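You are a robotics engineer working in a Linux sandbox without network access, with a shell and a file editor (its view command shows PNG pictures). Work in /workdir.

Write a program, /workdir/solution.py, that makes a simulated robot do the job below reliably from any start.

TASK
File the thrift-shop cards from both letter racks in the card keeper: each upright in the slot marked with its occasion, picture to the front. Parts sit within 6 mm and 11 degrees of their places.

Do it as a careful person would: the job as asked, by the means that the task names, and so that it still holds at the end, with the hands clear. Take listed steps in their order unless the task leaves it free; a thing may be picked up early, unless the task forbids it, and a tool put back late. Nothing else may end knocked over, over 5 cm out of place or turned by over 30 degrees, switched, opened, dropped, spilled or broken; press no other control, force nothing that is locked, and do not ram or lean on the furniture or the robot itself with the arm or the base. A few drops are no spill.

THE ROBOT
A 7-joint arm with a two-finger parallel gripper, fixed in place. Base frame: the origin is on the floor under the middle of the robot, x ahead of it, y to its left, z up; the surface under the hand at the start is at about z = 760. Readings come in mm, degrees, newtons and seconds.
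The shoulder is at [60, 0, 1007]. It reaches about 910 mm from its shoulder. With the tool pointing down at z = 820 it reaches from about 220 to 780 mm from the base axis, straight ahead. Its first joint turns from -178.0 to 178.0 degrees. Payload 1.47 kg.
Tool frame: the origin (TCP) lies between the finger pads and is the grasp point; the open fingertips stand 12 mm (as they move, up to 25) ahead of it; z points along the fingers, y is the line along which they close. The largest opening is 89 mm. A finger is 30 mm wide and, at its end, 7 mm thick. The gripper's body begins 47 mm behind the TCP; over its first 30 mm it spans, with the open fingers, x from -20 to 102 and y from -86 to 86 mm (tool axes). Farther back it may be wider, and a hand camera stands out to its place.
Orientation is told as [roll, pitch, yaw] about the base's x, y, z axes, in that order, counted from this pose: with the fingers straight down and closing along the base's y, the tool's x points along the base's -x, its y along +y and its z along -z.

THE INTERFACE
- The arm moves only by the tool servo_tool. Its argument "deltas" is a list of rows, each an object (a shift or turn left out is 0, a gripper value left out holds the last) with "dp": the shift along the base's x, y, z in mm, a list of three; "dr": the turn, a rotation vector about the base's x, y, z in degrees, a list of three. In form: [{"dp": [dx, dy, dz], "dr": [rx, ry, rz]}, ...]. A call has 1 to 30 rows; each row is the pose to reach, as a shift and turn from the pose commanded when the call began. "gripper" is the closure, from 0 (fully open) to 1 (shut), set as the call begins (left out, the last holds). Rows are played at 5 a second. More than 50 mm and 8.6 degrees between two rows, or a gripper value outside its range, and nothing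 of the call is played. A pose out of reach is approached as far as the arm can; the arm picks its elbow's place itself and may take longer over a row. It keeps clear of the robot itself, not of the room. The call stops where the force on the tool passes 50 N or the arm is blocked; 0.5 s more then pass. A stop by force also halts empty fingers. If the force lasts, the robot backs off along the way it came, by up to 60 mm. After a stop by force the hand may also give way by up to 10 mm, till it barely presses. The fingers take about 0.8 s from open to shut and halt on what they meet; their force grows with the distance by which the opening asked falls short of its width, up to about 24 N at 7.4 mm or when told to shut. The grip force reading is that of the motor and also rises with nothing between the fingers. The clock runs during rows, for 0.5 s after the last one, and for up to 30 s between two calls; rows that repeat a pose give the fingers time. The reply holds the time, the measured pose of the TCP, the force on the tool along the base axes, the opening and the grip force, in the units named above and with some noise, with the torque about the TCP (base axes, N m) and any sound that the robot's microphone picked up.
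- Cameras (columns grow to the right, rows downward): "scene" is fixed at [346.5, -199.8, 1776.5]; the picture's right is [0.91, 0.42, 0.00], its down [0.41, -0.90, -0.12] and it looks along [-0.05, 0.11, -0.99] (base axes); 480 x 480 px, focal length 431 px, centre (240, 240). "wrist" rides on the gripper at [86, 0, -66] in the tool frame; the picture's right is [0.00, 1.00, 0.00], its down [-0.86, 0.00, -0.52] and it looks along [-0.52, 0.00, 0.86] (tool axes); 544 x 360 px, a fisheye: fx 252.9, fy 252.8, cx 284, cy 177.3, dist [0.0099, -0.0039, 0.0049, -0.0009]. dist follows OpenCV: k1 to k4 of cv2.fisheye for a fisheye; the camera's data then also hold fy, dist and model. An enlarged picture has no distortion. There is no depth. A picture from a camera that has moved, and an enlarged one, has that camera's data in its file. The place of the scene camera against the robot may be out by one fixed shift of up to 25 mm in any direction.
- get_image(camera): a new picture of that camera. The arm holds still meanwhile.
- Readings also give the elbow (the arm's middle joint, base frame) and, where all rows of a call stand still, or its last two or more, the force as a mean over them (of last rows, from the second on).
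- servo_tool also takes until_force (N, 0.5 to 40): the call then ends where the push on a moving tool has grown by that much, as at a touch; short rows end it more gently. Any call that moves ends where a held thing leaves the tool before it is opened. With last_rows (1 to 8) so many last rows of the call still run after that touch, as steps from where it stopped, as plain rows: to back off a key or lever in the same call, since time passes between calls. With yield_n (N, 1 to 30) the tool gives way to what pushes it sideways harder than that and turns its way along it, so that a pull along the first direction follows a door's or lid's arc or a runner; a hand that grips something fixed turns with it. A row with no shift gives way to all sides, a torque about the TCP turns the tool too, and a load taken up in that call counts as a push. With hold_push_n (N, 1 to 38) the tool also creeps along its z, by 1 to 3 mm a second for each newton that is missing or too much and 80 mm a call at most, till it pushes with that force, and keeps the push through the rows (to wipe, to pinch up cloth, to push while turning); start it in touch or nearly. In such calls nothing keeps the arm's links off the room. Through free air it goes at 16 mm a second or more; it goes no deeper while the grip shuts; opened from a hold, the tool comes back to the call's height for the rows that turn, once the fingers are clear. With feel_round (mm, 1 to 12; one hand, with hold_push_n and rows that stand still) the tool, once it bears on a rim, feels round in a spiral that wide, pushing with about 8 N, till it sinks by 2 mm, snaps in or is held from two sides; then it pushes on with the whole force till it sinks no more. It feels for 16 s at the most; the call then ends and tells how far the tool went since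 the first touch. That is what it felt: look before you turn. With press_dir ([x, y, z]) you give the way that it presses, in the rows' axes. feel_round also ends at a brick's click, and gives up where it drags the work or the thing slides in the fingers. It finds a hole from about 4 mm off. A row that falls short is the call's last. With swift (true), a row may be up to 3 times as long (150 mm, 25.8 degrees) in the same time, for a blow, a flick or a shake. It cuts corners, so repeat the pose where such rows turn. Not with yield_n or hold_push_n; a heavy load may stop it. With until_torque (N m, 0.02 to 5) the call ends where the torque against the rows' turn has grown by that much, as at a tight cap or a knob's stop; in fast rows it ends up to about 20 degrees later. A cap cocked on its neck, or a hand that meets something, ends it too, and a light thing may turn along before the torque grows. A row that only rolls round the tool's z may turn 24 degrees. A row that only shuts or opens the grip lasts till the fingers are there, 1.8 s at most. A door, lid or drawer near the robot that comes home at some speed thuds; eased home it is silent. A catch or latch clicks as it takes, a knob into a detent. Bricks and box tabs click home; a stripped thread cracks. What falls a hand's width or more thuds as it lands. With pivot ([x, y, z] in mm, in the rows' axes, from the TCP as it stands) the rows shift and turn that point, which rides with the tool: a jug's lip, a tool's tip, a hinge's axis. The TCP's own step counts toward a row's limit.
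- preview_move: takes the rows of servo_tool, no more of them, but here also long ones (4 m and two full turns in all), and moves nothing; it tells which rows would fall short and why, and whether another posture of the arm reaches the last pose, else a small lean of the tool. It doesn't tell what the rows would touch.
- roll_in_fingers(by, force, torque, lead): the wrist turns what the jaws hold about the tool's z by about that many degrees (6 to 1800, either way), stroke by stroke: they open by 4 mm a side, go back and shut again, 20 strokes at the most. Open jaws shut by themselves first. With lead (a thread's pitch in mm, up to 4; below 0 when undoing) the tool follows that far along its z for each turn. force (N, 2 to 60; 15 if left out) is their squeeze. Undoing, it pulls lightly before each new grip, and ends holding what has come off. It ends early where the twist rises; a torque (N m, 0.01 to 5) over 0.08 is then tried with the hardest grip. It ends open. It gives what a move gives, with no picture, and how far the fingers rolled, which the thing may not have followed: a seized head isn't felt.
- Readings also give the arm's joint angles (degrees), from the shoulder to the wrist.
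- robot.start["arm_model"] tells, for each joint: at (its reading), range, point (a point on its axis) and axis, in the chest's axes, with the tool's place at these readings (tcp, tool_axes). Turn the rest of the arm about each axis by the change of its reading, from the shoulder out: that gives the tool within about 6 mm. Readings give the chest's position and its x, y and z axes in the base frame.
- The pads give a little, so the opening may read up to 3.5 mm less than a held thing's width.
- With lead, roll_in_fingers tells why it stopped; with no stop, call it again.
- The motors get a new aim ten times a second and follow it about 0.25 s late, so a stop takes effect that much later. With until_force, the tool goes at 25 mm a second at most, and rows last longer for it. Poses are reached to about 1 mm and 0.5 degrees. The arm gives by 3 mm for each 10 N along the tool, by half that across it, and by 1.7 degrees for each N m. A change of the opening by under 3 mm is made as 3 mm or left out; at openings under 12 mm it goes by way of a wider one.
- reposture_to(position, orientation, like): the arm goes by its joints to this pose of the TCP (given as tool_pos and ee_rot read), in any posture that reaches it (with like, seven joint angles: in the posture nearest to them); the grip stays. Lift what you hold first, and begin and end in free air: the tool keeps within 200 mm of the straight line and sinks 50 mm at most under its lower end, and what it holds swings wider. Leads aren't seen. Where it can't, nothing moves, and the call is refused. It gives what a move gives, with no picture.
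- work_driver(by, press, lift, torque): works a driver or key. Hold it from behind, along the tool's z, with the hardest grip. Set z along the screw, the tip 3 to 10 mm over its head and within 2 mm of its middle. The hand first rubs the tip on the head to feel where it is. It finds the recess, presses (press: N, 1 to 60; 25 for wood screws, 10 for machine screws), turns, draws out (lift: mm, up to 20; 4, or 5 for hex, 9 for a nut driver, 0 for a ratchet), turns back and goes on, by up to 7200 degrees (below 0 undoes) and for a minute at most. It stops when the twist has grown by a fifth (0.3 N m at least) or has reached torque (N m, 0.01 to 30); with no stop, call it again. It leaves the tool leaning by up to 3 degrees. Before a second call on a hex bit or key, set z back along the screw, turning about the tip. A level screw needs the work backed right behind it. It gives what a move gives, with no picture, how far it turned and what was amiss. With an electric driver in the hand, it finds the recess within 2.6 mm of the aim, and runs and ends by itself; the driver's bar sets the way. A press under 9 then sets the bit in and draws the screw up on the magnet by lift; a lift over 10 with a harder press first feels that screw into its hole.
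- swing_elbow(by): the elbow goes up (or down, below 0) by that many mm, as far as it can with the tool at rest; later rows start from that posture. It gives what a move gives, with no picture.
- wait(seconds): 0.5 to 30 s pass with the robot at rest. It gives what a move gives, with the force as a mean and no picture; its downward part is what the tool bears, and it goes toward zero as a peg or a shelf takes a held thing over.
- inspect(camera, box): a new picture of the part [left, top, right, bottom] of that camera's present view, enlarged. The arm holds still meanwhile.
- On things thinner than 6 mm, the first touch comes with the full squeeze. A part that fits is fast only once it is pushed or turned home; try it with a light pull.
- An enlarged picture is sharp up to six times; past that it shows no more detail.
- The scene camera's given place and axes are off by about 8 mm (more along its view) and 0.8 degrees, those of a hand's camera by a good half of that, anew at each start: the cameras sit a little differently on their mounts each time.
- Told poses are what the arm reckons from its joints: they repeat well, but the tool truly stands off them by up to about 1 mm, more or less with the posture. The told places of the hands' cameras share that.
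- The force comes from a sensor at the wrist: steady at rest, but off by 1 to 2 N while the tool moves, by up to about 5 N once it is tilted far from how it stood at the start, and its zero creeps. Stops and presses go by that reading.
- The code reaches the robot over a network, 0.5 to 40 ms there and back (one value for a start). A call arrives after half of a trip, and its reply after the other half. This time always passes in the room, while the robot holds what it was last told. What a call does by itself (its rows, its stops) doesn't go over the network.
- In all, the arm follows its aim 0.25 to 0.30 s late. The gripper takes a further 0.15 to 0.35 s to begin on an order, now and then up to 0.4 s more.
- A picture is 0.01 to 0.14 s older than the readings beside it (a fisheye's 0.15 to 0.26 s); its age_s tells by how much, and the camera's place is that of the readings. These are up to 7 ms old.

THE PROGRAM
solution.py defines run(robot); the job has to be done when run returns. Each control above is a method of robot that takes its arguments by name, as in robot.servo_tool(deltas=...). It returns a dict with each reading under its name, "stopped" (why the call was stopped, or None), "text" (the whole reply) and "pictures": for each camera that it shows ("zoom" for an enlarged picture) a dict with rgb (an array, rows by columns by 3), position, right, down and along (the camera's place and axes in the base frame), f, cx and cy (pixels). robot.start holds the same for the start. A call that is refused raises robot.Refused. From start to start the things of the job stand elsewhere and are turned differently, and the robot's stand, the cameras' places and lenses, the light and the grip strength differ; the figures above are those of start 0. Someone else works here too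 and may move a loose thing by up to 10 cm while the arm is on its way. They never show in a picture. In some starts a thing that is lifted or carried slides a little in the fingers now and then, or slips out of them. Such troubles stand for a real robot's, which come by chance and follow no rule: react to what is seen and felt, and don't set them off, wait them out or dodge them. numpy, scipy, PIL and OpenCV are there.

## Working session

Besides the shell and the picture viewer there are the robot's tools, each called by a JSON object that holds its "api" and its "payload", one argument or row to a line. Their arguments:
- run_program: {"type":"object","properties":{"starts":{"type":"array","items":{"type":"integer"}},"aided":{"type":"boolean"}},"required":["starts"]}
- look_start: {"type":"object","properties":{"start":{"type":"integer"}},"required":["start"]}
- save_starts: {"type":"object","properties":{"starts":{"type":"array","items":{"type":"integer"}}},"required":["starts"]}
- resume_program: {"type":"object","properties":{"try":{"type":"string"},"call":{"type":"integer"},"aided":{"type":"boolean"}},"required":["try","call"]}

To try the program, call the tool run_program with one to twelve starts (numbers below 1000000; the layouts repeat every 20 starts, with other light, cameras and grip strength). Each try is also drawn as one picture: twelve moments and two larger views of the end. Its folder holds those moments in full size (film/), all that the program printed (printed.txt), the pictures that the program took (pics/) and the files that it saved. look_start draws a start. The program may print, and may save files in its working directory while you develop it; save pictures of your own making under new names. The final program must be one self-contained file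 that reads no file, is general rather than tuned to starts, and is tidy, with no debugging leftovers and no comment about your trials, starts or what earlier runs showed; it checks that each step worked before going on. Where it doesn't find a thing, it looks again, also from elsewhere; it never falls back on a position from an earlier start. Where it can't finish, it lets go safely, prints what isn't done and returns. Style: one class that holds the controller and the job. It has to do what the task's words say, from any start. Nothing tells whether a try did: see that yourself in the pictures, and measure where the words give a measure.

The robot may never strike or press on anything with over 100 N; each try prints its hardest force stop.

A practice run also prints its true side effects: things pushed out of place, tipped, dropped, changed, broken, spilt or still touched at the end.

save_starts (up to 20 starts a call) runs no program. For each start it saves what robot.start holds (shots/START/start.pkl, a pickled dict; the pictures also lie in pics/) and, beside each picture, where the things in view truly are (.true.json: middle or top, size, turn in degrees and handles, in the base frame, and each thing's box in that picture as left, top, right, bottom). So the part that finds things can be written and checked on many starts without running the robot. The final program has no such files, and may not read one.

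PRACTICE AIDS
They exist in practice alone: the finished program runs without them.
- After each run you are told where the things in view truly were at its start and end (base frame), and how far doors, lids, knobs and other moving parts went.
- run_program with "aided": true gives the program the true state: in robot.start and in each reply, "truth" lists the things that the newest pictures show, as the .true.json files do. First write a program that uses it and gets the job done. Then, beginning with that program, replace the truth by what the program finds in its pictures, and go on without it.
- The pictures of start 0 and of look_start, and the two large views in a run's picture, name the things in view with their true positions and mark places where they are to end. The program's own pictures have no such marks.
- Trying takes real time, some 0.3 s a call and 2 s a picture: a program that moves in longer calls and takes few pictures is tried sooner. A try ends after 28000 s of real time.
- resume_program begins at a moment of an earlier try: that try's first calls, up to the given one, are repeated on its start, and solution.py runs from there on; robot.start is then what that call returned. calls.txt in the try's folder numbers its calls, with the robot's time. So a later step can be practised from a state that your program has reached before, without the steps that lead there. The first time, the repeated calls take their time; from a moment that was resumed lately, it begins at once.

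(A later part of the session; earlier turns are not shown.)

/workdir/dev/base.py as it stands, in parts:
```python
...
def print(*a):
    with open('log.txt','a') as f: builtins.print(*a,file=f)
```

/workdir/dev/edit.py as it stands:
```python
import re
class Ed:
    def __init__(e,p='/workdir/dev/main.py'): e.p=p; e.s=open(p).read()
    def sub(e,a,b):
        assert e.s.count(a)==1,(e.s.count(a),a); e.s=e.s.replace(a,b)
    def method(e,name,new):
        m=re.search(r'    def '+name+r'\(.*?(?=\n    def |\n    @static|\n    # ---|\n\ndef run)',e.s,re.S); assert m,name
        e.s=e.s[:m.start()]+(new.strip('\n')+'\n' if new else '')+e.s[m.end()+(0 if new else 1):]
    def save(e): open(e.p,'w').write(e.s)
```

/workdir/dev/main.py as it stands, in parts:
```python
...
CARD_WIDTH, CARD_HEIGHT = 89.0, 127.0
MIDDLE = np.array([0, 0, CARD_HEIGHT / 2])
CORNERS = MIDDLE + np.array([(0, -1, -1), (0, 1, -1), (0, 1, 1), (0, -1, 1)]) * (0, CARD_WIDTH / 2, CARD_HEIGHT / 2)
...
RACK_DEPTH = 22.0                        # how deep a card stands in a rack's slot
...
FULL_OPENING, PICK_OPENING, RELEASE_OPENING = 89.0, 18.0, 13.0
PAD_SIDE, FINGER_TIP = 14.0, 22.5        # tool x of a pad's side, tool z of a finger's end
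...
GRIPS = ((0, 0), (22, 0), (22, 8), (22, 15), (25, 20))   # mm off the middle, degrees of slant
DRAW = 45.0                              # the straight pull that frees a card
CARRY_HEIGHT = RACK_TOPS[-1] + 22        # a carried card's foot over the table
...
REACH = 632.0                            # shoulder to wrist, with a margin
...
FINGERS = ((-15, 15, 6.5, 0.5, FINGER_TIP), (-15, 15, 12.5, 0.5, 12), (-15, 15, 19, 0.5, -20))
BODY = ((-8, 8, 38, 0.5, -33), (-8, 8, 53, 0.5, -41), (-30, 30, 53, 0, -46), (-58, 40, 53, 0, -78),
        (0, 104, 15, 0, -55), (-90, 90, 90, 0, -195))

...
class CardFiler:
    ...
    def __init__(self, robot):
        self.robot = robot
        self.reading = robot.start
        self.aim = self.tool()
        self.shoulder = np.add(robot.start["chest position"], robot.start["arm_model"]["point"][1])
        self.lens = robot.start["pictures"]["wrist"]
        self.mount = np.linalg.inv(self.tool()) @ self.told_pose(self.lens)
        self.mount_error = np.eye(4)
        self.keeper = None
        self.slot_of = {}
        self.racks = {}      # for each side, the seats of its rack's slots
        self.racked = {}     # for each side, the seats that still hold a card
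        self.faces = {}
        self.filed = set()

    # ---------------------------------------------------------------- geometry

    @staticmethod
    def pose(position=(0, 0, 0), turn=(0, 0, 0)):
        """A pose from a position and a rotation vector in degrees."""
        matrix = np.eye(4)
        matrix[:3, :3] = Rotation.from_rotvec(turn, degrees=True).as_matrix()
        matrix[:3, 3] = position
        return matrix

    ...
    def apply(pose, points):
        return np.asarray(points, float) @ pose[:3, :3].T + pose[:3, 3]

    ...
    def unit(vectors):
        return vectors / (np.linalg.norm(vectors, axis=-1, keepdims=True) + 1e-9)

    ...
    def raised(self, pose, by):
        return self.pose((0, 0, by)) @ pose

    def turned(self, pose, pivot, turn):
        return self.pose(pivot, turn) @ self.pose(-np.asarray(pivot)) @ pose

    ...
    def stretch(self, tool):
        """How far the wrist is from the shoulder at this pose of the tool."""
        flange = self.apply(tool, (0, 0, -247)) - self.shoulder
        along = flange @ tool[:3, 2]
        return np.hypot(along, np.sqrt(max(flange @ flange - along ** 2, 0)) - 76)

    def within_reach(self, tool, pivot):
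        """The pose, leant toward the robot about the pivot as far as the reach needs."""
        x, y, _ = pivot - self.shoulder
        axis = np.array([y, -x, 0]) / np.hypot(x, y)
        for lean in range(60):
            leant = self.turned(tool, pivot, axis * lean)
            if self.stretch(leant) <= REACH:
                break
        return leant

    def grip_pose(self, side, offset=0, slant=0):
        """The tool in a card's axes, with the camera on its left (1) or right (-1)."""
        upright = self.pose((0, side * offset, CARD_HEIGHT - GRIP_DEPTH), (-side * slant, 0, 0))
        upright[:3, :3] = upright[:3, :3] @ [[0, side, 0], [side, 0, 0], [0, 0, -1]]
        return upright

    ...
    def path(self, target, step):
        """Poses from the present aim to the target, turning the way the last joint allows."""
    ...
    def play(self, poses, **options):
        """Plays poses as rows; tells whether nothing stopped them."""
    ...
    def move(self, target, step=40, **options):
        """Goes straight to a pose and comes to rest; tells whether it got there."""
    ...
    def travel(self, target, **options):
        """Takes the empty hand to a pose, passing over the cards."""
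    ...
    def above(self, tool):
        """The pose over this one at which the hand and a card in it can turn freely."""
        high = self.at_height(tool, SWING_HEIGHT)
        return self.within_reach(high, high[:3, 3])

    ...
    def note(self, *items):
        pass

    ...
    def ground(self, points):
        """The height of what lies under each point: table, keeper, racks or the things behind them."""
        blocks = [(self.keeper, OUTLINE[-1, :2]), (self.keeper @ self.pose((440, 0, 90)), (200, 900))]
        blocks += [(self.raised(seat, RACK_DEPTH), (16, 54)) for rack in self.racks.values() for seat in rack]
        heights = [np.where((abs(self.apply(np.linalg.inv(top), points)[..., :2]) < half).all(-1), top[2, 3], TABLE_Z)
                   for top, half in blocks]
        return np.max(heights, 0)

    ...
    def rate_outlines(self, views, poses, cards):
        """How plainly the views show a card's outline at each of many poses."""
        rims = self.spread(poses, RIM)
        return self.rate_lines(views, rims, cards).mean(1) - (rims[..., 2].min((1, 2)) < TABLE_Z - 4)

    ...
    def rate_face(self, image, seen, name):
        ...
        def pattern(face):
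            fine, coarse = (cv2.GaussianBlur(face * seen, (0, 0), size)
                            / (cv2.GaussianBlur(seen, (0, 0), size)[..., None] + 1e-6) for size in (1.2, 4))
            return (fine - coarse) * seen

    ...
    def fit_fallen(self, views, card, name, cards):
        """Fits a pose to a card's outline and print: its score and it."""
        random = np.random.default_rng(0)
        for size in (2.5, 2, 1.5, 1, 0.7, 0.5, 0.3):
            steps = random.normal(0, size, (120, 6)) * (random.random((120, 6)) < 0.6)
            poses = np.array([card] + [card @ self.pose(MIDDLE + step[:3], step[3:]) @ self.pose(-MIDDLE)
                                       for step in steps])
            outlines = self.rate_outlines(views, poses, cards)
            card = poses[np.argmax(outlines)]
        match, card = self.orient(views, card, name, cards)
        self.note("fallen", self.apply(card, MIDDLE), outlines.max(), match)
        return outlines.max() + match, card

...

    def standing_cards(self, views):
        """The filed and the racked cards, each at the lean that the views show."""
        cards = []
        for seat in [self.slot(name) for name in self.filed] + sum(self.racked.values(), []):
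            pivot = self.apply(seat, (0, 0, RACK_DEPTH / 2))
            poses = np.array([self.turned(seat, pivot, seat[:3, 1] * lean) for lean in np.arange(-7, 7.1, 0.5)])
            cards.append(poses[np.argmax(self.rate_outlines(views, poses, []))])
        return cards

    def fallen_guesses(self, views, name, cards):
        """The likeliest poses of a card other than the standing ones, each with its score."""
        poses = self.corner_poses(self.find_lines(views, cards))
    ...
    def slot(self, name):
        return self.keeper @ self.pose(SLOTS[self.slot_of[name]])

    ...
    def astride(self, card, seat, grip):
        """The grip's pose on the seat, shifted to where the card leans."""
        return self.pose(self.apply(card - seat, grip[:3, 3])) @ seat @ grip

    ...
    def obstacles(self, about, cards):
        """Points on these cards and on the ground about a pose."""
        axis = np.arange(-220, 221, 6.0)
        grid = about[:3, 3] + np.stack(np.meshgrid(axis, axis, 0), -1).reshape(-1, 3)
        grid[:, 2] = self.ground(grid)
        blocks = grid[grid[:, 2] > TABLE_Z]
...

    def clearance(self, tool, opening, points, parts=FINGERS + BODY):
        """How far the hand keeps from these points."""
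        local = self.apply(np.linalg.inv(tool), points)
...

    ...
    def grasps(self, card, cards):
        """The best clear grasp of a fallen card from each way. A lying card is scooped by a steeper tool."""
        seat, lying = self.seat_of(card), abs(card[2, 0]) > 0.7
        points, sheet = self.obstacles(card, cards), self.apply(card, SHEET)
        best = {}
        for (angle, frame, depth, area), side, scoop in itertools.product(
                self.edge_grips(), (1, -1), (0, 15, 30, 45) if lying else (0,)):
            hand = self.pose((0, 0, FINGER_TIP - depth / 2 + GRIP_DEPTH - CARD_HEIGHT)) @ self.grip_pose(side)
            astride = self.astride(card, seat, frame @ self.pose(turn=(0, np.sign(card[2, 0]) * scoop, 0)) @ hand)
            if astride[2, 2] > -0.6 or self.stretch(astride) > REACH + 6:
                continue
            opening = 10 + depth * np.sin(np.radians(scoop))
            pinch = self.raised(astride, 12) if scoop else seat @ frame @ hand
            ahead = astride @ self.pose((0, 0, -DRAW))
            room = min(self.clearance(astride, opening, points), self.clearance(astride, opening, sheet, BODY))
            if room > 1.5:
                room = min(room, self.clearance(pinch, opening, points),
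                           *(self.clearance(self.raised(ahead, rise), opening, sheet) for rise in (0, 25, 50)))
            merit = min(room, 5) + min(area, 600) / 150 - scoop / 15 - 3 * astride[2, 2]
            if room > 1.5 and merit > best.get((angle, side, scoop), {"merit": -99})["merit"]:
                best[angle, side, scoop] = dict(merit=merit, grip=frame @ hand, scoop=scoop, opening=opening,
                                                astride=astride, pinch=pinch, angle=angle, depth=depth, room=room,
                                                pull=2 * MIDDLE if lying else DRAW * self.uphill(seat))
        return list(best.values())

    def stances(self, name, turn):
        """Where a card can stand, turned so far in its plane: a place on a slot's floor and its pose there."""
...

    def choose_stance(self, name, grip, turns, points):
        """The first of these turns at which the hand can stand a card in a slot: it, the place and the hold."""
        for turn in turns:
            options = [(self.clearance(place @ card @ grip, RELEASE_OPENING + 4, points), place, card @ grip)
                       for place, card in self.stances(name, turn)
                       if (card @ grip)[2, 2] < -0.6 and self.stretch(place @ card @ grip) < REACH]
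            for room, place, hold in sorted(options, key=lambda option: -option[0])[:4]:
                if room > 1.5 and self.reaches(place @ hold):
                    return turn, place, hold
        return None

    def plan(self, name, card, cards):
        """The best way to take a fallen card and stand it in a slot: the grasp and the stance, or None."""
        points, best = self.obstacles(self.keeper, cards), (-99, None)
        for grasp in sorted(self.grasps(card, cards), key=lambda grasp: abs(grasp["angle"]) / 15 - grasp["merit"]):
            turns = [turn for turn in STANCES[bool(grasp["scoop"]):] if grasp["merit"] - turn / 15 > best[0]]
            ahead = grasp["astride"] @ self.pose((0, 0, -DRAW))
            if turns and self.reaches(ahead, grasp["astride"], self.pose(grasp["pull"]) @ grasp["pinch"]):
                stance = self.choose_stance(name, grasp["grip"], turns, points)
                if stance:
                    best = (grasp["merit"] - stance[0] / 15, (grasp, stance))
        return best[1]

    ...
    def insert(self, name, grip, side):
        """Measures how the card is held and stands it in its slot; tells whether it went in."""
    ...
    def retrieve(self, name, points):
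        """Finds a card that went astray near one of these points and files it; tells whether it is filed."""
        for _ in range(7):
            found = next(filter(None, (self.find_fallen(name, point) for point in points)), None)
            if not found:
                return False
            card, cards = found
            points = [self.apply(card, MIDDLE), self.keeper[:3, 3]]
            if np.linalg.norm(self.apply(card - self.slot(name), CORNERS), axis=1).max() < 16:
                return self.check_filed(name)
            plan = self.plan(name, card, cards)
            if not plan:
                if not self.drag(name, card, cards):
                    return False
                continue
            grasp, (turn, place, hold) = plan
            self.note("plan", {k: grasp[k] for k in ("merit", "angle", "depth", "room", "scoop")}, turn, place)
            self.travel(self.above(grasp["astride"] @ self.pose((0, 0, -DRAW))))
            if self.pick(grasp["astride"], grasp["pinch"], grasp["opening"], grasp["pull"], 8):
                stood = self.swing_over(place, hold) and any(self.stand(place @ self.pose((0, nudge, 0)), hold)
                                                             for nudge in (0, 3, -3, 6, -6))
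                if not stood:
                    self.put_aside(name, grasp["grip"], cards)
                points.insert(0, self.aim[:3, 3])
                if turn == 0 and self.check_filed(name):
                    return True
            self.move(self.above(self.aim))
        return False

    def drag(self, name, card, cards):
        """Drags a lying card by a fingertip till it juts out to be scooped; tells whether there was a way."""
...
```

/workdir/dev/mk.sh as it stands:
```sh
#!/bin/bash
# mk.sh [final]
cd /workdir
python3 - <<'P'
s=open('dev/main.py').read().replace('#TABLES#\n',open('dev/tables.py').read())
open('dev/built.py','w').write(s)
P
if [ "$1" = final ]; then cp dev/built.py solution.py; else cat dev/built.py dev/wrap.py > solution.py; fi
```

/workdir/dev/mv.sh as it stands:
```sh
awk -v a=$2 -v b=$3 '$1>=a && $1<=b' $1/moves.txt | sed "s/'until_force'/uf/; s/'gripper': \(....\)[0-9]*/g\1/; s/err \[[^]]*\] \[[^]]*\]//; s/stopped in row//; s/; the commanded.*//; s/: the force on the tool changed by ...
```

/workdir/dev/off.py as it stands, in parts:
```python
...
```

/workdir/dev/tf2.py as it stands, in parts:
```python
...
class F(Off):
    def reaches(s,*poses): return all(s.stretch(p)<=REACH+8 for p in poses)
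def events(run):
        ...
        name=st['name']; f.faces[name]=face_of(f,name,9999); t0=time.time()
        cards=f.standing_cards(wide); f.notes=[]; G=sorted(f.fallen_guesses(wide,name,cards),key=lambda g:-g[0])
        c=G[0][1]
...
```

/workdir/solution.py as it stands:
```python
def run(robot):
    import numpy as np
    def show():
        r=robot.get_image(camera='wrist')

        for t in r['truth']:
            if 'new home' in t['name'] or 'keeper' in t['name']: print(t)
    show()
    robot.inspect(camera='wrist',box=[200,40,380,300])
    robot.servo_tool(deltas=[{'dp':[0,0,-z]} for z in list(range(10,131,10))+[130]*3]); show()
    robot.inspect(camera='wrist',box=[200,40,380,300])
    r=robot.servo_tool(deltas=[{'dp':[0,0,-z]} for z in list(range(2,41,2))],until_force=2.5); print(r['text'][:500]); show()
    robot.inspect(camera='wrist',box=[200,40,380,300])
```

{"api": "resume_program", "payload": {
  "try": "015_start41",
  "call": 355,
  "aided": true
}}

```text
start 41: the program ran to its end; ended at 570 s after 8 calls; force stops 0; side effects: haul new home is still touched; haul get well is still touched; picture: runs/017_start41/film.png
truly, at the start (base frame, mm): small halloween card middle [377.0, 229.0, 829.0], turned -96.0 degrees; small thank-you card middle [407.0, 225.0, 835.0], turned -96.0 degrees; small new home card middle [437.0, 222.0, 841.0], turned -96.0 degrees; small christmas card middle [467.0, 218.0, 847.0], turned -96.0 degrees; small new baby card middle [497.0, 215.0, 853.0], turned -96.0 degrees; small valentine card middle [527.0, 212.0, 859.0], turned -96.0 degrees; small wedding card middle [387.0, -303.0, 829.0], turned -88.0 degrees; small good luck card middle [417.0, -302.0, 835.0], turned -88.0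 degrees; small birthday card middle [447.0, -301.0, 841.0], turned -88.0 degrees; small easter card middle [477.0, -300.0, 847.0], turned -88.0 degrees; small get-well card middle [507.0, -299.0, 853.0], turned -88.0 degrees; card keeper middle [480.0, -40.0, 776.0], turned -90.0 degrees; short letter rack middle [441.0, -301.0, 786.0], turned -88.0 degrees
truly, at the end (base frame, mm): small halloween card middle [436.0, -92.0, 831.0], turned -90.0 degrees; small thank-you card middle [470.0, 11.0, 831.0], turned -90.0 degrees; small new home card middle [525.0, -91.0, 850.0], turned -90.0 degrees; small christmas card middle [467.0, 218.0, 847.0], turned -96.0 degrees; small new baby card middle [497.0, 215.0, 853.0], turned -96.0 degrees; small valentine card middle [527.0, 212.0, 859.0], turned -96.0 degrees; small wedding card middle [387.0, -303.0, 829.0], turned -88.0 degrees; small good luck card middle [417.0, -302.0, 835.0], turned -88.0 degrees; small birthday card middle [447.0, -301.0, 841.0], turned -88.0 degrees; card keeper middle [480.0, -40.0, 776.0], turned -90.0 degrees; short letter rack middle [441.0, -301.0, 786.0], turned -88.0 degrees; front leaf of the bethlehem card middle [762.0, -189.0, 772.0], turned to -0.0 degrees (shut 0.0, open 180.0); bethlehem card middle [762.0, -189.0, 771.0], turned 1.0 degrees; front leaf of the gold-bordered star card middle [785.0, -132.0, 768.0], turned to -0.0 degrees (shut 0.0, open 180.0); gold-bordered star card middle [785.0, -132.0, 768.0], turned -87.0 degrees; flap of the cream envelope middle [798.0, -187.0, 770.0], turned to 0.3 degrees (shut 0.0, open 180.0)
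truly, parts that move: front leaf of the bethlehem card turns from 0 (shut) to 180 (open) degrees: -0 at the start, -0 to -0 on the way, -0 at the end; front leaf of the gold-bordered star card turns from 0 (shut) to 180 (open) degrees: -0 at the start, -0 to -0 on the way, -0 at the end; flap of the cream envelope turns from 0 (shut) to 180 (open) degrees: 0.3 at the start, 0.3 to 0.3 on the way, 0.3 at the end
{'name': 'small new home card', 'centre': [524.0, -91.0, 1007.0], 'size': [89.0, 1.0, 127.0], 'yaw': -90.0, 'tilt': 2, 'foot_top_z': [942.0, 1072.0]}
{'name': 'card keeper', 'centre': [480.0, -40.0, 776.0], 'size': [316.0, 186.0, 33.0], 'yaw': -90.0, 'tilt': 0, 'foot_top_z': [760.0, 793.0]}
{'name': 'small new home card', 'centre': [524.0, -91.0, 877.0], 'size': [89.0, 1.0, 127.0], 'yaw': -90.0, 'tilt': 2, 'foot_top_z': [812.0, 942.0]}
{'name': 'card keeper', 'centre': [480.0, -40.0, 776.0], 'size': [316.0, 186.0, 33.0], 'yaw': -90.0, 'tilt': 0, 'foot_top_z': [760.0, 793.0]}
time: 570.4
tool_pos: [524.3, -132.8, 903.5]
ee_rot: [-0.1, -29.6, 89.7]
ft_force: [-0.2, 0.7, 1.3]
moment: [-0.21, -0.06, -0.01]
opening: 1.3
gripper_force: 23.4
joint angles: [-68.3, 21.7, 45.7, 109.6, 12.7, 67.3, 61.0]
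elbow: [148.0, -119.0, 1266.0]
joints allow a turn about the tool's z of: [120.0, -280.0]
chest position: [0.1, 0.0, 1006.9]
chest axes: [[1.0, 0.0, 0.0], [0.0, 1.0, 0.0], [0.0, 0.0, 1.0]]
stopped in row 16: the force on the tool changed by as much as was asked; the commanded p
{'name': 'small new home card', 'centre': [525.0, -91.0, 850.0], 'size': [89.0, 1.0, 127.0], 'yaw': -90.0, 'tilt': 2, 'foot_top_z': [785.0, 915.0]}
{'name': 'card keeper', 'centre': [480.0, -40.0, 776.0], 'size': [316.0, 186.0, 33.0], 'yaw': -90.0, 'tilt': 0, 'foot_top_z': [760.0, 793.0]}
```

```bash
cd /workdir
python3 - <<'P'
import sys; sys.path.insert(0,'dev')
from edit import Ed
e=Ed()
e.sub('''BODY = ((-8, 8, 38, 0.5, -33), (-8, 8, 53, 0.5, -41), (-30, 30, 53, 0, -46), (-58, 40, 53, 0, -78),
        (0, 104, 15, 0, -55), (-90, 90, 90, 0, -195))''','''BODY = ((-8, 8, 38, 0.5, -33), (-8, 8, 53, 0.5, -41), (-30, 30, 53, 0, -46), (-60, 42, 55, 0, -76),
        (0, 108, 22, 0, -52), (-90, 90, 90, 0, -195))''')
e.sub('''        self.filed = set()

''','''        self.filed = set()
        self.random = np.random.default_rng(0)

''')
e.sub('''        random = np.random.default_rng(0)
        for size''','''        for size''')
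e.sub("steps = random.normal(0, size, (120, 6)) * (random.random((120, 6)) < 0.6)","steps = self.random.normal(0, size, (120, 6)) * (self.random.random((120, 6)) < 0.6)")
e.sub("def within_reach(self, tool, pivot):","def within_reach(self, tool, pivot, reach=REACH):")
e.sub("if self.stretch(leant) <= REACH:","if self.stretch(leant) <= reach:")
e.sub("return self.within_reach(high, high[:3, 3])","return self.within_reach(high, high[:3, 3], REACH - 30)")
e.method('standing_cards','''
    def standing_cards(self, views):
        """The filed and the racked cards, each at the lean that the views show or else at its usual one."""
        cards, leans = [], np.arange(-7, 7.1, 0.5)
        for seats, usual in (([self.slot(name) for name in self.filed], 1), (sum(self.racked.values(), []), 6)):
            for seat in seats:
                pivot = self.apply(seat, (0, 0, RACK_DEPTH / 2))
                poses = np.array([self.turned(seat, pivot, seat[:3, 1] * lean) for lean in leans])
                cards.append(poses[np.argmax(self.rate_outlines(views, poses, []) - abs(leans - usual) / 200)])
        return cards
''')
e.sub("merit = min(room, 5) + min(area, 600) / 150 - scoop / 15 - 3 * astride[2, 2]","merit = min(room, 5) + min(area, 600) / 150 - scoop / 15 - 3 * astride[2, 2] - self.random.random() / 2")
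e.sub('''    def choose_stance(self, name, grip, turns, points):
        """The first of these turns at which the hand can stand a card in a slot: it, the place and the hold."""
        for turn in turns:
            options = [(self.clearance(place @ card @ grip, RELEASE_OPENING + 4, points), place, card @ grip)
                       for place, card in self.stances(name, turn)
                       if (card @ grip)[2, 2] < -0.6 and self.stretch(place @ card @ grip) < REACH]
''','''    def choose_stance(self, name, grip, turns, points):
        """The first of these turns at which the hand can stand a card in a slot: it, the place and the hold."""
        for turn in turns:
            options = [(self.clearance(place @ card @ grip, RELEASE_OPENING + 4, points) - self.random.random(),
                        place, card @ grip) for place, card in self.stances(name, turn)
                       if (card @ grip)[2, 2] < -0.6 and self.stretch(place @ card @ grip) < REACH]
''')
e.sub('''    def plan(self, name, card, cards):
        """The best way to take a fallen card and stand it in a slot: the grasp and the stance, or None."""
        points, best = self.obstacles(self.keeper, cards), (-99, None)
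        for grasp in sorted(self.grasps(card, cards), key=lambda grasp: abs(grasp["angle"]) / 15 - grasp["merit"]):
''','''    def plan(self, name, card, cards, least_merit):
        """The best way to take a fallen card and stand it in a slot: the grasp and the stance, or None."""
        points, best = self.obstacles(self.keeper, cards), (-99, None)
        grasps = [grasp for grasp in self.grasps(card, cards) if grasp["merit"] > least_merit]
        for grasp in sorted(grasps, key=lambda grasp: abs(grasp["angle"]) / 15 - grasp["merit"]):
''')
e.sub('''        for _ in range(7):
            found''','''        for _ in range(12):
            found''')
e.sub('''            plan = self.plan(name, card, cards)
            if not plan:
                if not self.drag(name, card, cards):
                    return False
                continue
''','''            plan = self.plan(name, card, cards, SURE_MERIT)
            if not plan and self.shove(name, card, cards):
                continue
            plan = plan or self.plan(name, card, cards, 0)
            if not plan:
                return False
''')
e.sub('''DRAW = 45.0  ''','''SURE_MERIT = 5.0                         # a grasp of a fallen card with room and area to spare
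DRAW = 45.0  ''')
e.method('drag','''
    def shoves(self, card, points):
        """Clear pushes on a lying card's edges: the tool's first pose, the shift and whether the tip has ground."""
        for length, angle, side in itertools.product((20, 35, 55, 80, 110), 90 * self.random.permutation(4), (1, -1)):
            frame = card @ self.pose(MIDDLE, (angle, 0, 0))
            edge = self.apply(frame, (0, 0, -(CARD_WIDTH if angle % 180 else CARD_HEIGHT) / 2))
            lane = self.pose(edge, (0, 0, np.degrees(np.arctan2(frame[1, 2], frame[0, 2]))))
            shift = lane[:3, 0] * length
            track = self.ground(self.apply(lane, [[(ahead, left, 0) for left in (-13, 0, 13)]
                                                  for ahead in range(-9, length, 5)])).max(1)
            tip = max(track.max(), edge[2] - 6)
            tool = lane @ self.pose((-12, 0, tip - edge[2] + FINGER_TIP))
            tool[:3, :3] = lane[:3, :3] @ self.grip_pose(side)[:3, :3]
            middle = self.apply(frame, (0, 0, length + 12))
            swept = [abs(self.apply(np.linalg.inv(frame), points - (0, 0, 6) - shift * share)) for share in (0.5, 1)]
            size = abs(self.apply(self.pose(turn=(angle, 0, 0)), CORNERS[2] - MIDDLE)) + (3, 0, 0)
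            if (abs(card[2, 0]) > 0.9 and tip < edge[2] + 2 and middle[2] - self.ground(middle) < 10
                    and not any((near < size).all(1).any() for near in swept)
                    and all(self.clearance(self.pose(shift * share + (0, 0, 4)) @ tool, 0, points) > 2
                            for share in (0, 0.5, 1))):
                yield tool, shift, track[0] == tip

    def shove(self, name, card, cards):
        """Pushes a lying card till it juts out to be scooped; tells whether there was a way."""
        for tool, shift, grounded in self.shoves(card, self.obstacles(card, cards)):
            if self.reaches(tool, self.pose(shift) @ tool) and self.plan(name, self.pose(shift) @ card, cards, SURE_MERIT):
                self.note("shove", shift, grounded)
                self.travel(self.above(tool), gripper=1.0)
                if self.move(self.raised(tool, 8), 10, until_force=4):
                    self.move(self.raised(tool, -5 if grounded else 1.5), 1, until_force=1.5)
                    self.play(self.path(self.pose(shift + 5.5 * self.unit(shift)) @ self.aim, 3),
                              **({"hold_push_n": 2} if grounded else {"until_force": 3}))
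                self.aim = self.tool()
                self.move(self.raised(self.pose(-3 * self.unit(shift)) @ self.aim, 3))
                self.move(self.above(self.aim))
                return True
        return False
''')
e.save()
P
bash dev/mk.sh; cat > /tmp/a.py <<'E'
import sys; sys.path.insert(0,'dev')
from tf2 import *
for run in ('runs/015_start47','runs/015_start50','runs/015_start41'):
    f,st,wide,close,t=next(events(run)); card,cards=st['result']; name=st['name']
    print(run,f.apply(np.linalg.inv(f.keeper)@card,CORNERS).round().tolist())
    for tool,shift,g in f.shoves(card,f.obstacles(card,cards)):
        p=f.plan(name,f.pose(shift)@card,cards,3)
        print('  ',(shift@f.keeper[:3,:3]).round(),g,p and {k:round(float(p[0][k]),1) for k in ("merit", "angle", "depth", "room", "scoop")})
E
python3 /tmp/a.py
```

```text
runs/015_start47 [[-27.0, -109.0, -3.0], [-25.0, -20.0, 1.0], [102.0, -22.0, 2.0], [100.0, -111.0, -2.0]]
   [-20.   0.   0.] False None
   [-20.   0.   0.] False None
   [20. -0.  0.] True {'merit': 7.3, 'angle': -90.0, 'depth': 24.0, 'room': 6.2, 'scoop': 45.0}
   [20. -0.  0.] True {'merit': 7.2, 'angle': -90.0, 'depth': 24.0, 'room': 6.2, 'scoop': 45.0}
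   [ -0. -20.   0.] True None
   [ -0. -20.   0.] True None
   [-35.   1.   0.] False None
   [-35.   1.   0.] False None
   [35. -1.  0.] True {'merit': 8.2, 'angle': -90.0, 'depth': 24.0, 'room': 6.3, 'scoop': 45.0}
   [35. -1.  0.] True {'merit': 8.1, 'angle': -90.0, 'depth': 24.0, 'room': 5.4, 'scoop': 45.0}
   [ -1. -35.   0.] True None
   [ -1. -35.   0.] True None
   [-55.   1.   0.] False None
   [-55.   1.   0.] False None
   [ -1. -55.   0.] True None
   [ -1. -55.   0.] True None
   [-80.   1.   0.] False {'merit': 5.6, 'angle': -90.0, 'depth': 24.0, 'room': 5.3, 'scoop': 45.0}
   [-80.   1.   0.] False {'merit': 6.1, 'angle': -90.0, 'depth': 24.0, 'room': 5.3, 'scoop': 45.0}
   [ -1. -80.   0.] True {'merit': 4.3, 'angle': -60.0, 'depth': 33.0, 'room': 2.5, 'scoop': 45.0}
   [ -1. -80.   0.] True {'merit': 4.2, 'angle': -60.0, 'depth': 33.0, 'room': 2.5, 'scoop': 45.0}
   [-110.    2.    0.] False {'merit': 8.1, 'angle': -90.0, 'depth': 24.0, 'room': 5.7, 'scoop': 45.0}
   [-110.    2.    0.] False {'merit': 8.2, 'angle': -90.0, 'depth': 24.0, 'room': 5.7, 'scoop': 45.0}
runs/015_start50 [[-4.0, -303.0, 18.0], [-8.0, -214.0, 17.0], [-133.0, -219.0, -3.0], [-130.0, -308.0, -2.0]]
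   [  1. -20.   0.] True {'merit': 3.4, 'angle': 75.0, 'depth': 11.0, 'room': 3.2, 'scoop': 45.0}
   [  1. -20.   0.] True {'merit': 3.6, 'angle': 75.0, 'depth': 11.0, 'room': 3.2, 'scoop': 45.0}
   [-1. 20.  0.] True {'merit': 3.6, 'angle': -75.0, 'depth': 11.0, 'room': 3.3, 'scoop': 45.0}
   [-1. 20.  0.] True {'merit': 3.5, 'angle': -75.0, 'depth': 11.0, 'room': 3.3, 'scoop': 45.0}
   [-1. 35.  0.] True {'merit': 6.4, 'angle': -60.0, 'depth': 24.0, 'room': 4.1, 'scoop': 45.0}
   [-1. 35.  0.] True {'merit': 6.4, 'angle': -75.0, 'depth': 16.0, 'room': 5.0, 'scoop': 45.0}
   [ -4. 110.   0.] True {'merit': 7.7, 'angle': -75.0, 'depth': 24.0, 'room': 4.7, 'scoop': 45.0}
   [ -4. 110.   0.] True {'merit': 7.6, 'angle': -75.0, 'depth': 24.0, 'room': 4.7, 'scoop': 45.0}
runs/015_start41 [[-31.0, 104.0, 1.0], [-24.0, 192.0, -1.0], [103.0, 182.0, -4.0], [95.0, 93.0, -2.0]]
```

```bash
cd /workdir; python3 - <<'P'
import sys; sys.path.insert(0,'dev')
from edit import Ed
e=Ed()
e.sub('''            if (abs(card[2, 0]) > 0.9 and tip < edge[2] + 2 and middle[2] - self.ground(middle) < 10
''','''            grounded = track[0] == tip
            if (abs(card[2, 0]) > 0.9 and tip < edge[2] + (2 if grounded else -4) and middle[2] - self.ground(middle) < 10
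''')
e.sub("yield tool, shift, track[0] == tip","yield tool, shift, grounded")
e.sub('''    def find_fallen(self, name, point):''','''    def settle(self, card):
        """A card that seems to lie all but flat on the ground, laid flat on it; any other stays."""
        middle = self.apply(card, MIDDLE)
        level = self.ground(middle) + 0.5
        if abs(self.apply(card, CORNERS)[:, 2] - level).max() > 5:
            return card
        turn = np.degrees(np.cross(card[:3, 0], (0, 0, np.sign(card[2, 0]))))
        return self.raised(self.turned(card, middle, turn), level - middle[2])

    def find_fallen(self, name, point):''')
e.sub("                return card, cards\n","                return self.settle(card), cards\n")
e.save()
P
bash dev/mk.sh; python3 /tmp/a.py | head -3; cat dev/drop.py >> solution.py; python3 -c "import solution"
```

```text
runs/015_start47 [[-27.0, -109.0, -3.0], [-25.0, -20.0, 1.0], [102.0, -22.0, 2.0], [100.0, -111.0, -2.0]]
   [20. -0.  0.] True {'merit': 7.4, 'angle': -75.0, 'depth': 33.0, 'room': 4.2, 'scoop': 45.0}
   [20. -0.  0.] True {'merit': 7.2, 'angle': -90.0, 'depth': 24.0, 'room': 6.2, 'scoop': 45.0}
```

{"api": "run_program", "payload": {
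  "starts": [47,50,41,52,53,54],
  "aided": true
}}

```text
start 47: the program ran to its end; ended at 1156 s after 781 calls; force stops 0; side effects: none; picture: runs/018_start47/film.png
truly, at the start (base frame, mm): small halloween card middle [89.0, 482.0, 829.0], turned -45.0 degrees; small thank-you card middle [110.0, 504.0, 835.0], turned -45.0 degrees; small new home card middle [132.0, 525.0, 841.0], turned -45.0 degrees; small christmas card middle [153.0, 546.0, 847.0], turned -45.0 degrees; small new baby card middle [174.0, 568.0, 853.0], turned -45.0 degrees; small valentine card middle [195.0, 589.0, 859.0], turned -45.0 degrees; small wedding card middle [485.0, 135.0, 829.0], turned -45.0 degrees; small good luck card middle [507.0, 156.0, 835.0], turned -45.0 degrees; small birthday card middle [528.0, 177.0, 841.0], turned -45.0 degrees; small easter card middle [549.0, 198.0, 847.0], turned -45.0 degrees; small get-well card middle [570.0, 219.0, 853.0], turned -45.0 degrees; short letter rack middle [524.0, 173.0, 786.0], turned -45.0 degrees; card keeper middle [368.0, 382.0, 776.0], turned -45.0 degrees
truly, at the end (base frame, mm): small halloween card middle [89.0, 482.0, 829.0], turned -45.0 degrees; small thank-you card middle [110.0, 504.0, 835.0], turned -45.0 degrees; small new home card middle [132.0, 525.0, 841.0], turned -45.0 degrees; small christmas card middle [153.0, 546.0, 847.0], turned -45.0 degrees; small new baby card middle [174.0, 568.0, 853.0], turned -45.0 degrees; small valentine card middle [195.0, 589.0, 859.0], turned -45.0 degrees; small wedding card middle [419.0, 403.0, 833.0], turned 149.0 degrees; small good luck card middle [507.0, 156.0, 835.0], turned -45.0 degrees; small birthday card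 middle [528.0, 177.0, 841.0], turned -45.0 degrees; small easter card middle [549.0, 198.0, 847.0], turned -45.0 degrees; small get-well card middle [570.0, 219.0, 853.0], turned -45.0 degrees; card keeper middle [368.0, 382.0, 776.0], turned -45.0 degrees; short letter rack middle [524.0, 173.0, 786.0], turned -45.0 degrees; front leaf of the bethlehem card middle [673.0, 476.0, 772.0], turned to -0.0 degrees (shut 0.0, open 180.0); bethlehem card middle [673.0, 476.0, 771.0], turned 46.0 degrees; front leaf of the gold-bordered star card middle [648.0, 533.0, 768.0], turned to -0.0 degrees (shut 0.0, open 180.0)
truly, parts that move: front leaf of the gold-bordered star card turns from 0 (shut) to 180 (open) degrees: -0 at the start, -0 to -0 on the way, -0 at the end; front leaf of the bethlehem card turns from 0 (shut) to 180 (open) degrees: -0 at the start, -0 to -0 on the way, -0 at the end; front leaf of the navy silent night card turns from 0 (shut) to 180 (open) degrees: -0 at the start, -0 to -0 on the way, -0 at the end; journal cover turns from 0 (shut) to 192 (open) degrees: -0 at the start, -0 to -0 on the way, -0 at the end; front leaf of the blue best-wishes card turns from 0 (shut) to 180 (open) degrees: -0 at the start, -0 to -0 on the way, -0 at the end; front leaf of the blue holy night card turns from 0 (shut) to 180 (open) degrees: 0.1 at the start, 0.1 to 0.1 on the way, 0.1 at the end; flap of the kraft envelope turns from 0 (shut) to 180 (open) degrees: -0 at the start, -0 to -0 on the way, -0 at the end; front leaf of the green noel card turns from 0 (shut) to 180 (open) degrees: -0 at the start, -0 to -0 on the way, -0 at the end

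start 50: the program ran to its end; ended at 1088 s after 723 calls; force stops 0; side effects: none; picture: runs/018_start50/film.png
truly, at the start (base frame, mm): small halloween card middle [155.0, 576.0, 829.0], turned -39.0 degrees; small thank-you card middle [173.0, 599.0, 835.0], turned -39.0 degrees; small new home card middle [192.0, 623.0, 841.0], turned -39.0 degrees; small christmas card middle [211.0, 646.0, 847.0], turned -39.0 degrees; small new baby card middle [230.0, 669.0, 853.0], turned -39.0 degrees; small valentine card middle [248.0, 693.0, 859.0], turned -39.0 degrees; small wedding card middle [543.0, 185.0, 829.0], turned -43.0 degrees; small good luck card middle [564.0, 207.0, 835.0], turned -43.0 degrees; small birthday card middle [584.0, 229.0, 841.0], turned -43.0 degrees; small easter card middle [604.0, 251.0, 847.0], turned -43.0 degrees; small get-well card middle [625.0, 273.0, 853.0], turned -43.0 degrees; short letter rack middle [580.0, 225.0, 786.0], turned -43.0 degrees; card keeper middle [438.0, 453.0, 776.0], turned -45.0 degrees
truly, at the end (base frame, mm): small halloween card middle [155.0, 576.0, 829.0], turned -39.0 degrees; small thank-you card middle [173.0, 599.0, 835.0], turned -39.0 degrees; small new home card middle [192.0, 623.0, 841.0], turned -39.0 degrees; small christmas card middle [211.0, 646.0, 847.0], turned -39.0 degrees; small new baby card middle [230.0, 669.0, 853.0], turned -39.0 degrees; small valentine card middle [248.0, 693.0, 859.0], turned -39.0 degrees; small wedding card middle [434.0, 524.0, 831.0], turned -45.0 degrees; small good luck card middle [487.0, 429.0, 831.0], turned -45.0 degrees; small birthday card middle [371.0, 460.0, 831.0], turned -45.0 degrees; small easter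 card middle [424.0, 365.0, 831.0], turned -45.0 degrees; small get-well card middle [600.0, 209.0, 799.0], turned -46.0 degrees; short letter rack middle [605.0, 215.0, 786.0], turned -46.0 degrees; journal cover middle [861.0, 246.0, 799.0], turned to -0.0 degrees (shut 0.0, open 192.0); brown junk journal middle [870.0, 245.0, 779.0], turned -57.0 degrees
truly, parts that move: front leaf of the gold-bordered star card turns from 0 (shut) to 180 (open) degrees: -0 at the start, -0 to -0 on the way, -0 at the end; front leaf of the bethlehem card turns from 0 (shut) to 180 (open) degrees: -0 at the start, -0 to -0 on the way, -0 at the end; front leaf of the navy silent night card turns from 0 (shut) to 180 (open) degrees: -0 at the start, -0 to -0 on the way, -0 at the end; journal cover turns from 0 (shut) to 192 (open) degrees: -0 at the start, -0 to -0 on the way, -0 at the end; front leaf of the blue best-wishes card turns from 0 (shut) to 180 (open) degrees: -0 at the start, -0 to -0 on the way, -0 at the end; front leaf of the birthday card turns from 0 (shut) to 180 (open) degrees: -0 at the start, -0 to -0 on the way, -0 at the end

start 41: the program ran to its end; ended at 385 s after 231 calls; force stops 0; side effects: none; picture: runs/018_start41/film.png
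truly, at the start (base frame, mm): small halloween card middle [377.0, 229.0, 829.0], turned -96.0 degrees; small thank-you card middle [407.0, 225.0, 835.0], turned -96.0 degrees; small new home card middle [437.0, 222.0, 841.0], turned -96.0 degrees; small christmas card middle [467.0, 218.0, 847.0], turned -96.0 degrees; small new baby card middle [497.0, 215.0, 853.0], turned -96.0 degrees; small valentine card middle [527.0, 212.0, 859.0], turned -96.0 degrees; small wedding card middle [387.0, -303.0, 829.0], turned -88.0 degrees; small good luck card middle [417.0, -302.0, 835.0], turned -88.0 degrees; small birthday card middle [447.0, -301.0, 841.0], turned -88.0 degrees; small easter card middle [477.0, -300.0, 847.0], turned -88.0 degrees; small get-well card middle [507.0, -299.0, 853.0], turned -88.0 degrees; card keeper middle [480.0, -40.0, 776.0], turned -90.0 degrees; short letter rack middle [441.0, -301.0, 786.0], turned -88.0 degrees
truly, at the end (base frame, mm): small halloween card middle [437.0, -92.0, 831.0], turned -90.0 degrees; small thank-you card middle [470.0, 13.0, 831.0], turned -90.0 degrees; small new home card middle [530.0, -70.0, 831.0], turned -74.0 degrees; small christmas card middle [467.0, 219.0, 847.0], turned -97.0 degrees; small new baby card middle [496.0, 215.0, 853.0], turned -97.0 degrees; small valentine card middle [526.0, 212.0, 859.0], turned -97.0 degrees; small wedding card middle [387.0, -303.0, 829.0], turned -88.0 degrees; small good luck card middle [417.0, -302.0, 835.0], turned -88.0 degrees; small birthday card middle [447.0, -301.0, 841.0], turned -88.0 degrees; small easter card middle [477.0, -300.0, 847.0], turned -88.0 degrees; small get-well card middle [507.0, -299.0, 853.0], turned -88.0 degrees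; long letter rack middle [446.0, 221.0, 789.0], turned -97.0 degrees; card keeper middle [480.0, -40.0, 776.0], turned -90.0 degrees
truly, parts that move: front leaf of the gold-bordered star card turns from 0 (shut) to 180 (open) degrees: -0 at the start, -0 to -0 on the way, -0 at the end; front leaf of the bethlehem card turns from 0 (shut) to 180 (open) degrees: -0 at the start, -0 to -0 on the way, -0 at the end; front leaf of the navy silent night card turns from 0 (shut) to 180 (open) degrees: -0 at the start, -0 to -0 on the way, -0 at the end; journal cover turns from 0 (shut) to 192 (open) degrees: -0 at the start, -0 to -0 on the way, -0 at the end; front leaf of the blue best-wishes card turns from 0 (shut) to 180 (open) degrees: -0 at the start, -0 to -0 on the way, -0 at the end; front leaf of the blue holy night card turns from 0 (shut) to 180 (open) degrees: 0.1 at the start, 0.1 to 0.1 on the way, 0.1 at the end

start 52: the program ran to its end; ended at 634 s after 367 calls; force stops 0; side effects: none; picture: runs/018_start52/film.png
truly, at the start (base frame, mm): small halloween card middle [279.0, 507.0, 829.0], turned -37.0 degrees; small thank-you card middle [297.0, 531.0, 835.0], turned -37.0 degrees; small new home card middle [315.0, 555.0, 841.0], turned -37.0 degrees; small christmas card middle [333.0, 579.0, 847.0], turned -37.0 degrees; small new baby card middle [351.0, 603.0, 853.0], turned -37.0 degrees; small valentine card middle [369.0, 627.0, 859.0], turned -37.0 degrees; small wedding card middle [620.0, 126.0, 829.0], turned -50.0 degrees; small good luck card middle [642.0, 145.0, 835.0], turned -50.0 degrees; small birthday card middle [665.0, 165.0, 841.0], turned -50.0 degrees; small easter card middle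 [688.0, 184.0, 847.0], turned -50.0 degrees; small get-well card middle [711.0, 203.0, 853.0], turned -50.0 degrees; long letter rack middle [320.0, 562.0, 789.0], turned -37.0 degrees; card keeper middle [509.0, 382.0, 776.0], turned -45.0 degrees
truly, at the end (base frame, mm): small halloween card middle [489.0, 360.0, 831.0], turned -47.0 degrees; small thank-you card middle [445.0, 466.0, 831.0], turned -47.0 degrees; small new home card middle [562.0, 428.0, 831.0], turned -47.0 degrees; small christmas card middle [402.0, 424.0, 831.0], turned -47.0 degrees; small new baby card middle [677.0, 502.0, 768.0], turned 161.0 degrees; small valentine card middle [370.0, 630.0, 859.0], turned -42.0 degrees; small wedding card middle [620.0, 126.0, 829.0], turned -50.0 degrees; small good luck card middle [642.0, 145.0, 835.0], turned -50.0 degrees; small birthday card middle [665.0, 165.0, 841.0], turned -50.0 degrees; small easter card middle [688.0, 184.0, 847.0], turned -50.0 degrees; small get-well card middle [711.0, 203.0, 853.0], turned -50.0 degrees; card keeper middle [488.0, 434.0, 776.0], turned -47.0 degrees; short letter rack middle [661.0, 161.0, 786.0], turned -50.0 degrees; front leaf of the bethlehem card middle [814.0, 476.0, 772.0], turned to -0.0 degrees (shut 0.0, open 180.0); front leaf of the gold-bordered star card middle [790.0, 533.0, 768.0], turned to -0.0 degrees (shut 0.0, open 180.0); bethlehem card middle [814.0, 476.0, 771.0], turned 46.0 degrees
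truly, parts that move: front leaf of the bethlehem card turns from 0 (shut) to 180 (open) degrees: -0 at the start, -0 to -0 on the way, -0 at the end; front leaf of the gold-bordered star card turns from 0 (shut) to 180 (open) degrees: -0 at the start, -0 to -0 on the way, -0 at the end; journal cover turns from 0 (shut) to 192 (open) degrees: -0 at the start, -0 to -0 on the way, -0 at the end; front leaf of the blue best-wishes card turns from 0 (shut) to 180 (open) degrees: -0 at the start, -0 to -0 on the way, -0 at the end; front leaf of the navy silent night card turns from 0 (shut) to 180 (open) degrees: -0 at the start, -0 to -0 on the way, -0 at the end; flap of the kraft envelope turns from 0 (shut) to 180 (open) degrees: -0 at the start, -0 to -0 on the way, -0 at the end; front leaf of the blue holy night card turns from 0 (shut) to 180 (open) degrees: 0.1 at the start, 0.1 to 0.1 on the way, 0.1 at the end

start 53: the program ran to its end; ended at 658 s after 402 calls; force stops 0; side effects: none; picture: runs/018_start53/film.png
truly, at the start (base frame, mm): small halloween card middle [143.0, 436.0, 829.0], turned -20.0 degrees; small thank-you card middle [153.0, 464.0, 835.0], turned -20.0 degrees; small new home card middle [164.0, 492.0, 841.0], turned -20.0 degrees; small christmas card middle [174.0, 520.0, 847.0], turned -20.0 degrees; small new baby card middle [184.0, 548.0, 853.0], turned -20.0 degrees; small valentine card middle [195.0, 577.0, 859.0], turned -20.0 degrees; small wedding card middle [510.0, 89.0, 829.0], turned -51.0 degrees; small good luck card middle [533.0, 108.0, 835.0], turned -51.0 degrees; small birthday card middle [556.0, 126.0, 841.0], turned -51.0 degrees; small easter card middle [580.0, 145.0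, 847.0], turned -51.0 degrees; small get-well card middle [603.0, 164.0, 853.0], turned -51.0 degrees; long letter rack middle [167.0, 501.0, 789.0], turned -20.0 degrees; card keeper middle [403.0, 347.0, 776.0], turned -45.0 degrees
truly, at the end (base frame, mm): small halloween card middle [410.0, 280.0, 831.0], turned -45.0 degrees; small thank-you card middle [351.0, 369.0, 831.0], turned -45.0 degrees; small new home card middle [473.0, 343.0, 831.0], turned -45.0 degrees; small christmas card middle [315.0, 332.0, 831.0], turned -45.0 degrees; small new baby card middle [421.0, 438.0, 831.0], turned -45.0 degrees; small valentine card middle [431.0, 301.0, 831.0], turned -45.0 degrees; small wedding card middle [399.0, 417.0, 831.0], turned -45.0 degrees; small good luck card middle [453.0, 322.0, 831.0], turned -45.0 degrees; small birthday card middle [336.0, 353.0, 831.0], turned -45.0 degrees; small easter card middle [388.0, 259.0, 831.0], turned -45.0 degrees; small get-well card middle [381.0, 397.0, 831.0], turned -45.0 degrees; card keeper middle [403.0, 347.0, 776.0], turned -45.0 degrees; short letter rack middle [553.0, 124.0, 786.0], turned -51.0 degrees; front leaf of the bethlehem card middle [708.0, 441.0, 772.0], turned to -0.0 degrees (shut 0.0, open 180.0)
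truly, parts that move: front leaf of the bethlehem card turns from 0 (shut) to 180 (open) degrees: -0 at the start, -0 to -0 on the way, -0 at the end; front leaf of the gold-bordered star card turns from 0 (shut) to 180 (open) degrees: -0 at the start, -0 to -0 on the way, -0 at the end; front leaf of the navy silent night card turns from 0 (shut) to 180 (open) degrees: -0 at the start, -0 to -0 on the way, -0 at the end; journal cover turns from 0 (shut) to 192 (open) degrees: -0 at the start, -0 to -0 on the way, -0 at the end; front leaf of the blue best-wishes card turns from 0 (shut) to 180 (open) degrees: -0 at the start, -0 to -0 on the way, -0 at the end; third journal page turns from 0 (shut) to 178 (open) degrees: -0 at the start, -0 to -0 on the way, -0 at the end; flap of the cream envelope turns from 0 (shut) to 180 (open) degrees: 0.3 at the start, 0.3 to 0.3 on the way, 0.3 at the end

start 54: the program ran to its end; ended at 1162 s after 689 calls; force stops 0; side effects: none; picture: runs/018_start54/film.png
truly, at the start (base frame, mm): small halloween card middle [380.0, 139.0, 829.0], turned -96.0 degrees; small thank-you card middle [410.0, 136.0, 835.0], turned -96.0 degrees; small new home card middle [440.0, 133.0, 841.0], turned -96.0 degrees; small christmas card middle [470.0, 130.0, 847.0], turned -96.0 degrees; small new baby card middle [499.0, 127.0, 853.0], turned -96.0 degrees; small valentine card middle [529.0, 124.0, 859.0], turned -96.0 degrees; small wedding card middle [415.0, -400.0, 829.0], turned -93.0 degrees; small good luck card middle [445.0, -402.0, 835.0], turned -93.0 degrees; small birthday card middle [475.0, -403.0, 841.0], turned -93.0 degrees; small easter card middle [505.0, -405.0, 847.0], turned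 -93.0 degrees; small get-well card middle [535.0, -406.0, 853.0], turned -93.0 degrees; short letter rack middle [469.0, -403.0, 786.0], turned -93.0 degrees; card keeper middle [480.0, -140.0, 776.0], turned -90.0 degrees; journal cover middle [632.0, -585.0, 799.0], turned to -0.0 degrees (shut 0.0, open 192.0); brown junk journal middle [638.0, -592.0, 779.0], turned -102.0 degrees
truly, at the end (base frame, mm): small halloween card middle [439.0, -192.0, 831.0], turned -91.0 degrees; small thank-you card middle [464.0, -87.0, 831.0], turned -91.0 degrees; small new home card middle [529.0, -193.0, 831.0], turned -91.0 degrees; small christmas card middle [411.0, -87.0, 831.0], turned -91.0 degrees; small new baby card middle [564.0, -91.0, 831.0], turned -91.0 degrees; small valentine card middle [469.0, -192.0, 831.0], turned -91.0 degrees; small wedding card middle [494.0, -185.0, 828.0], turned 78.0 degrees; small good luck card middle [444.0, -402.0, 835.0], turned -93.0 degrees; small birthday card middle [474.0, -403.0, 841.0], turned -93.0 degrees; small easter card middle [504.0, -405.0, 847.0], turned -93.0 degrees; small get-well card middle [534.0, -406.0, 853.0], turned -93.0 degrees; short letter rack middle [469.0, -403.0, 786.0], turned -93.0 degrees; card keeper middle [483.0, -141.0, 776.0], turned -91.0 degrees
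truly, parts that move: journal cover turns from 0 (shut) to 192 (open) degrees: -0 at the start, -0 to -0 on the way, -0 at the end; front leaf of the gold-bordered star card turns from 0 (shut) to 180 (open) degrees: -0 at the start, -0 to -0 on the way, -0 at the end; front leaf of the bethlehem card turns from 0 (shut) to 180 (open) degrees: -0 at the start, -0 to -0 on the way, -0 at the end; front leaf of the navy silent night card turns from 0 (shut) to 180 (open) degrees: -0 at the start, -0 to -0 on the way, -0 at the end; front leaf of the blue best-wishes card turns from 0 (shut) to 180 (open) degrees: -0 at the start, -0 to -0 on the way, -0 at the end; flap of the kraft envelope turns from 0 (shut) to 180 (open) degrees: -0 at the start, -0 to -0 on the way, -0 at the end; front leaf of the blue holy night card turns from 0 (shut) to 180 (open) degrees: 0.1 at the start, 0.1 to 0.1 on the way, 0.1 at the end
```

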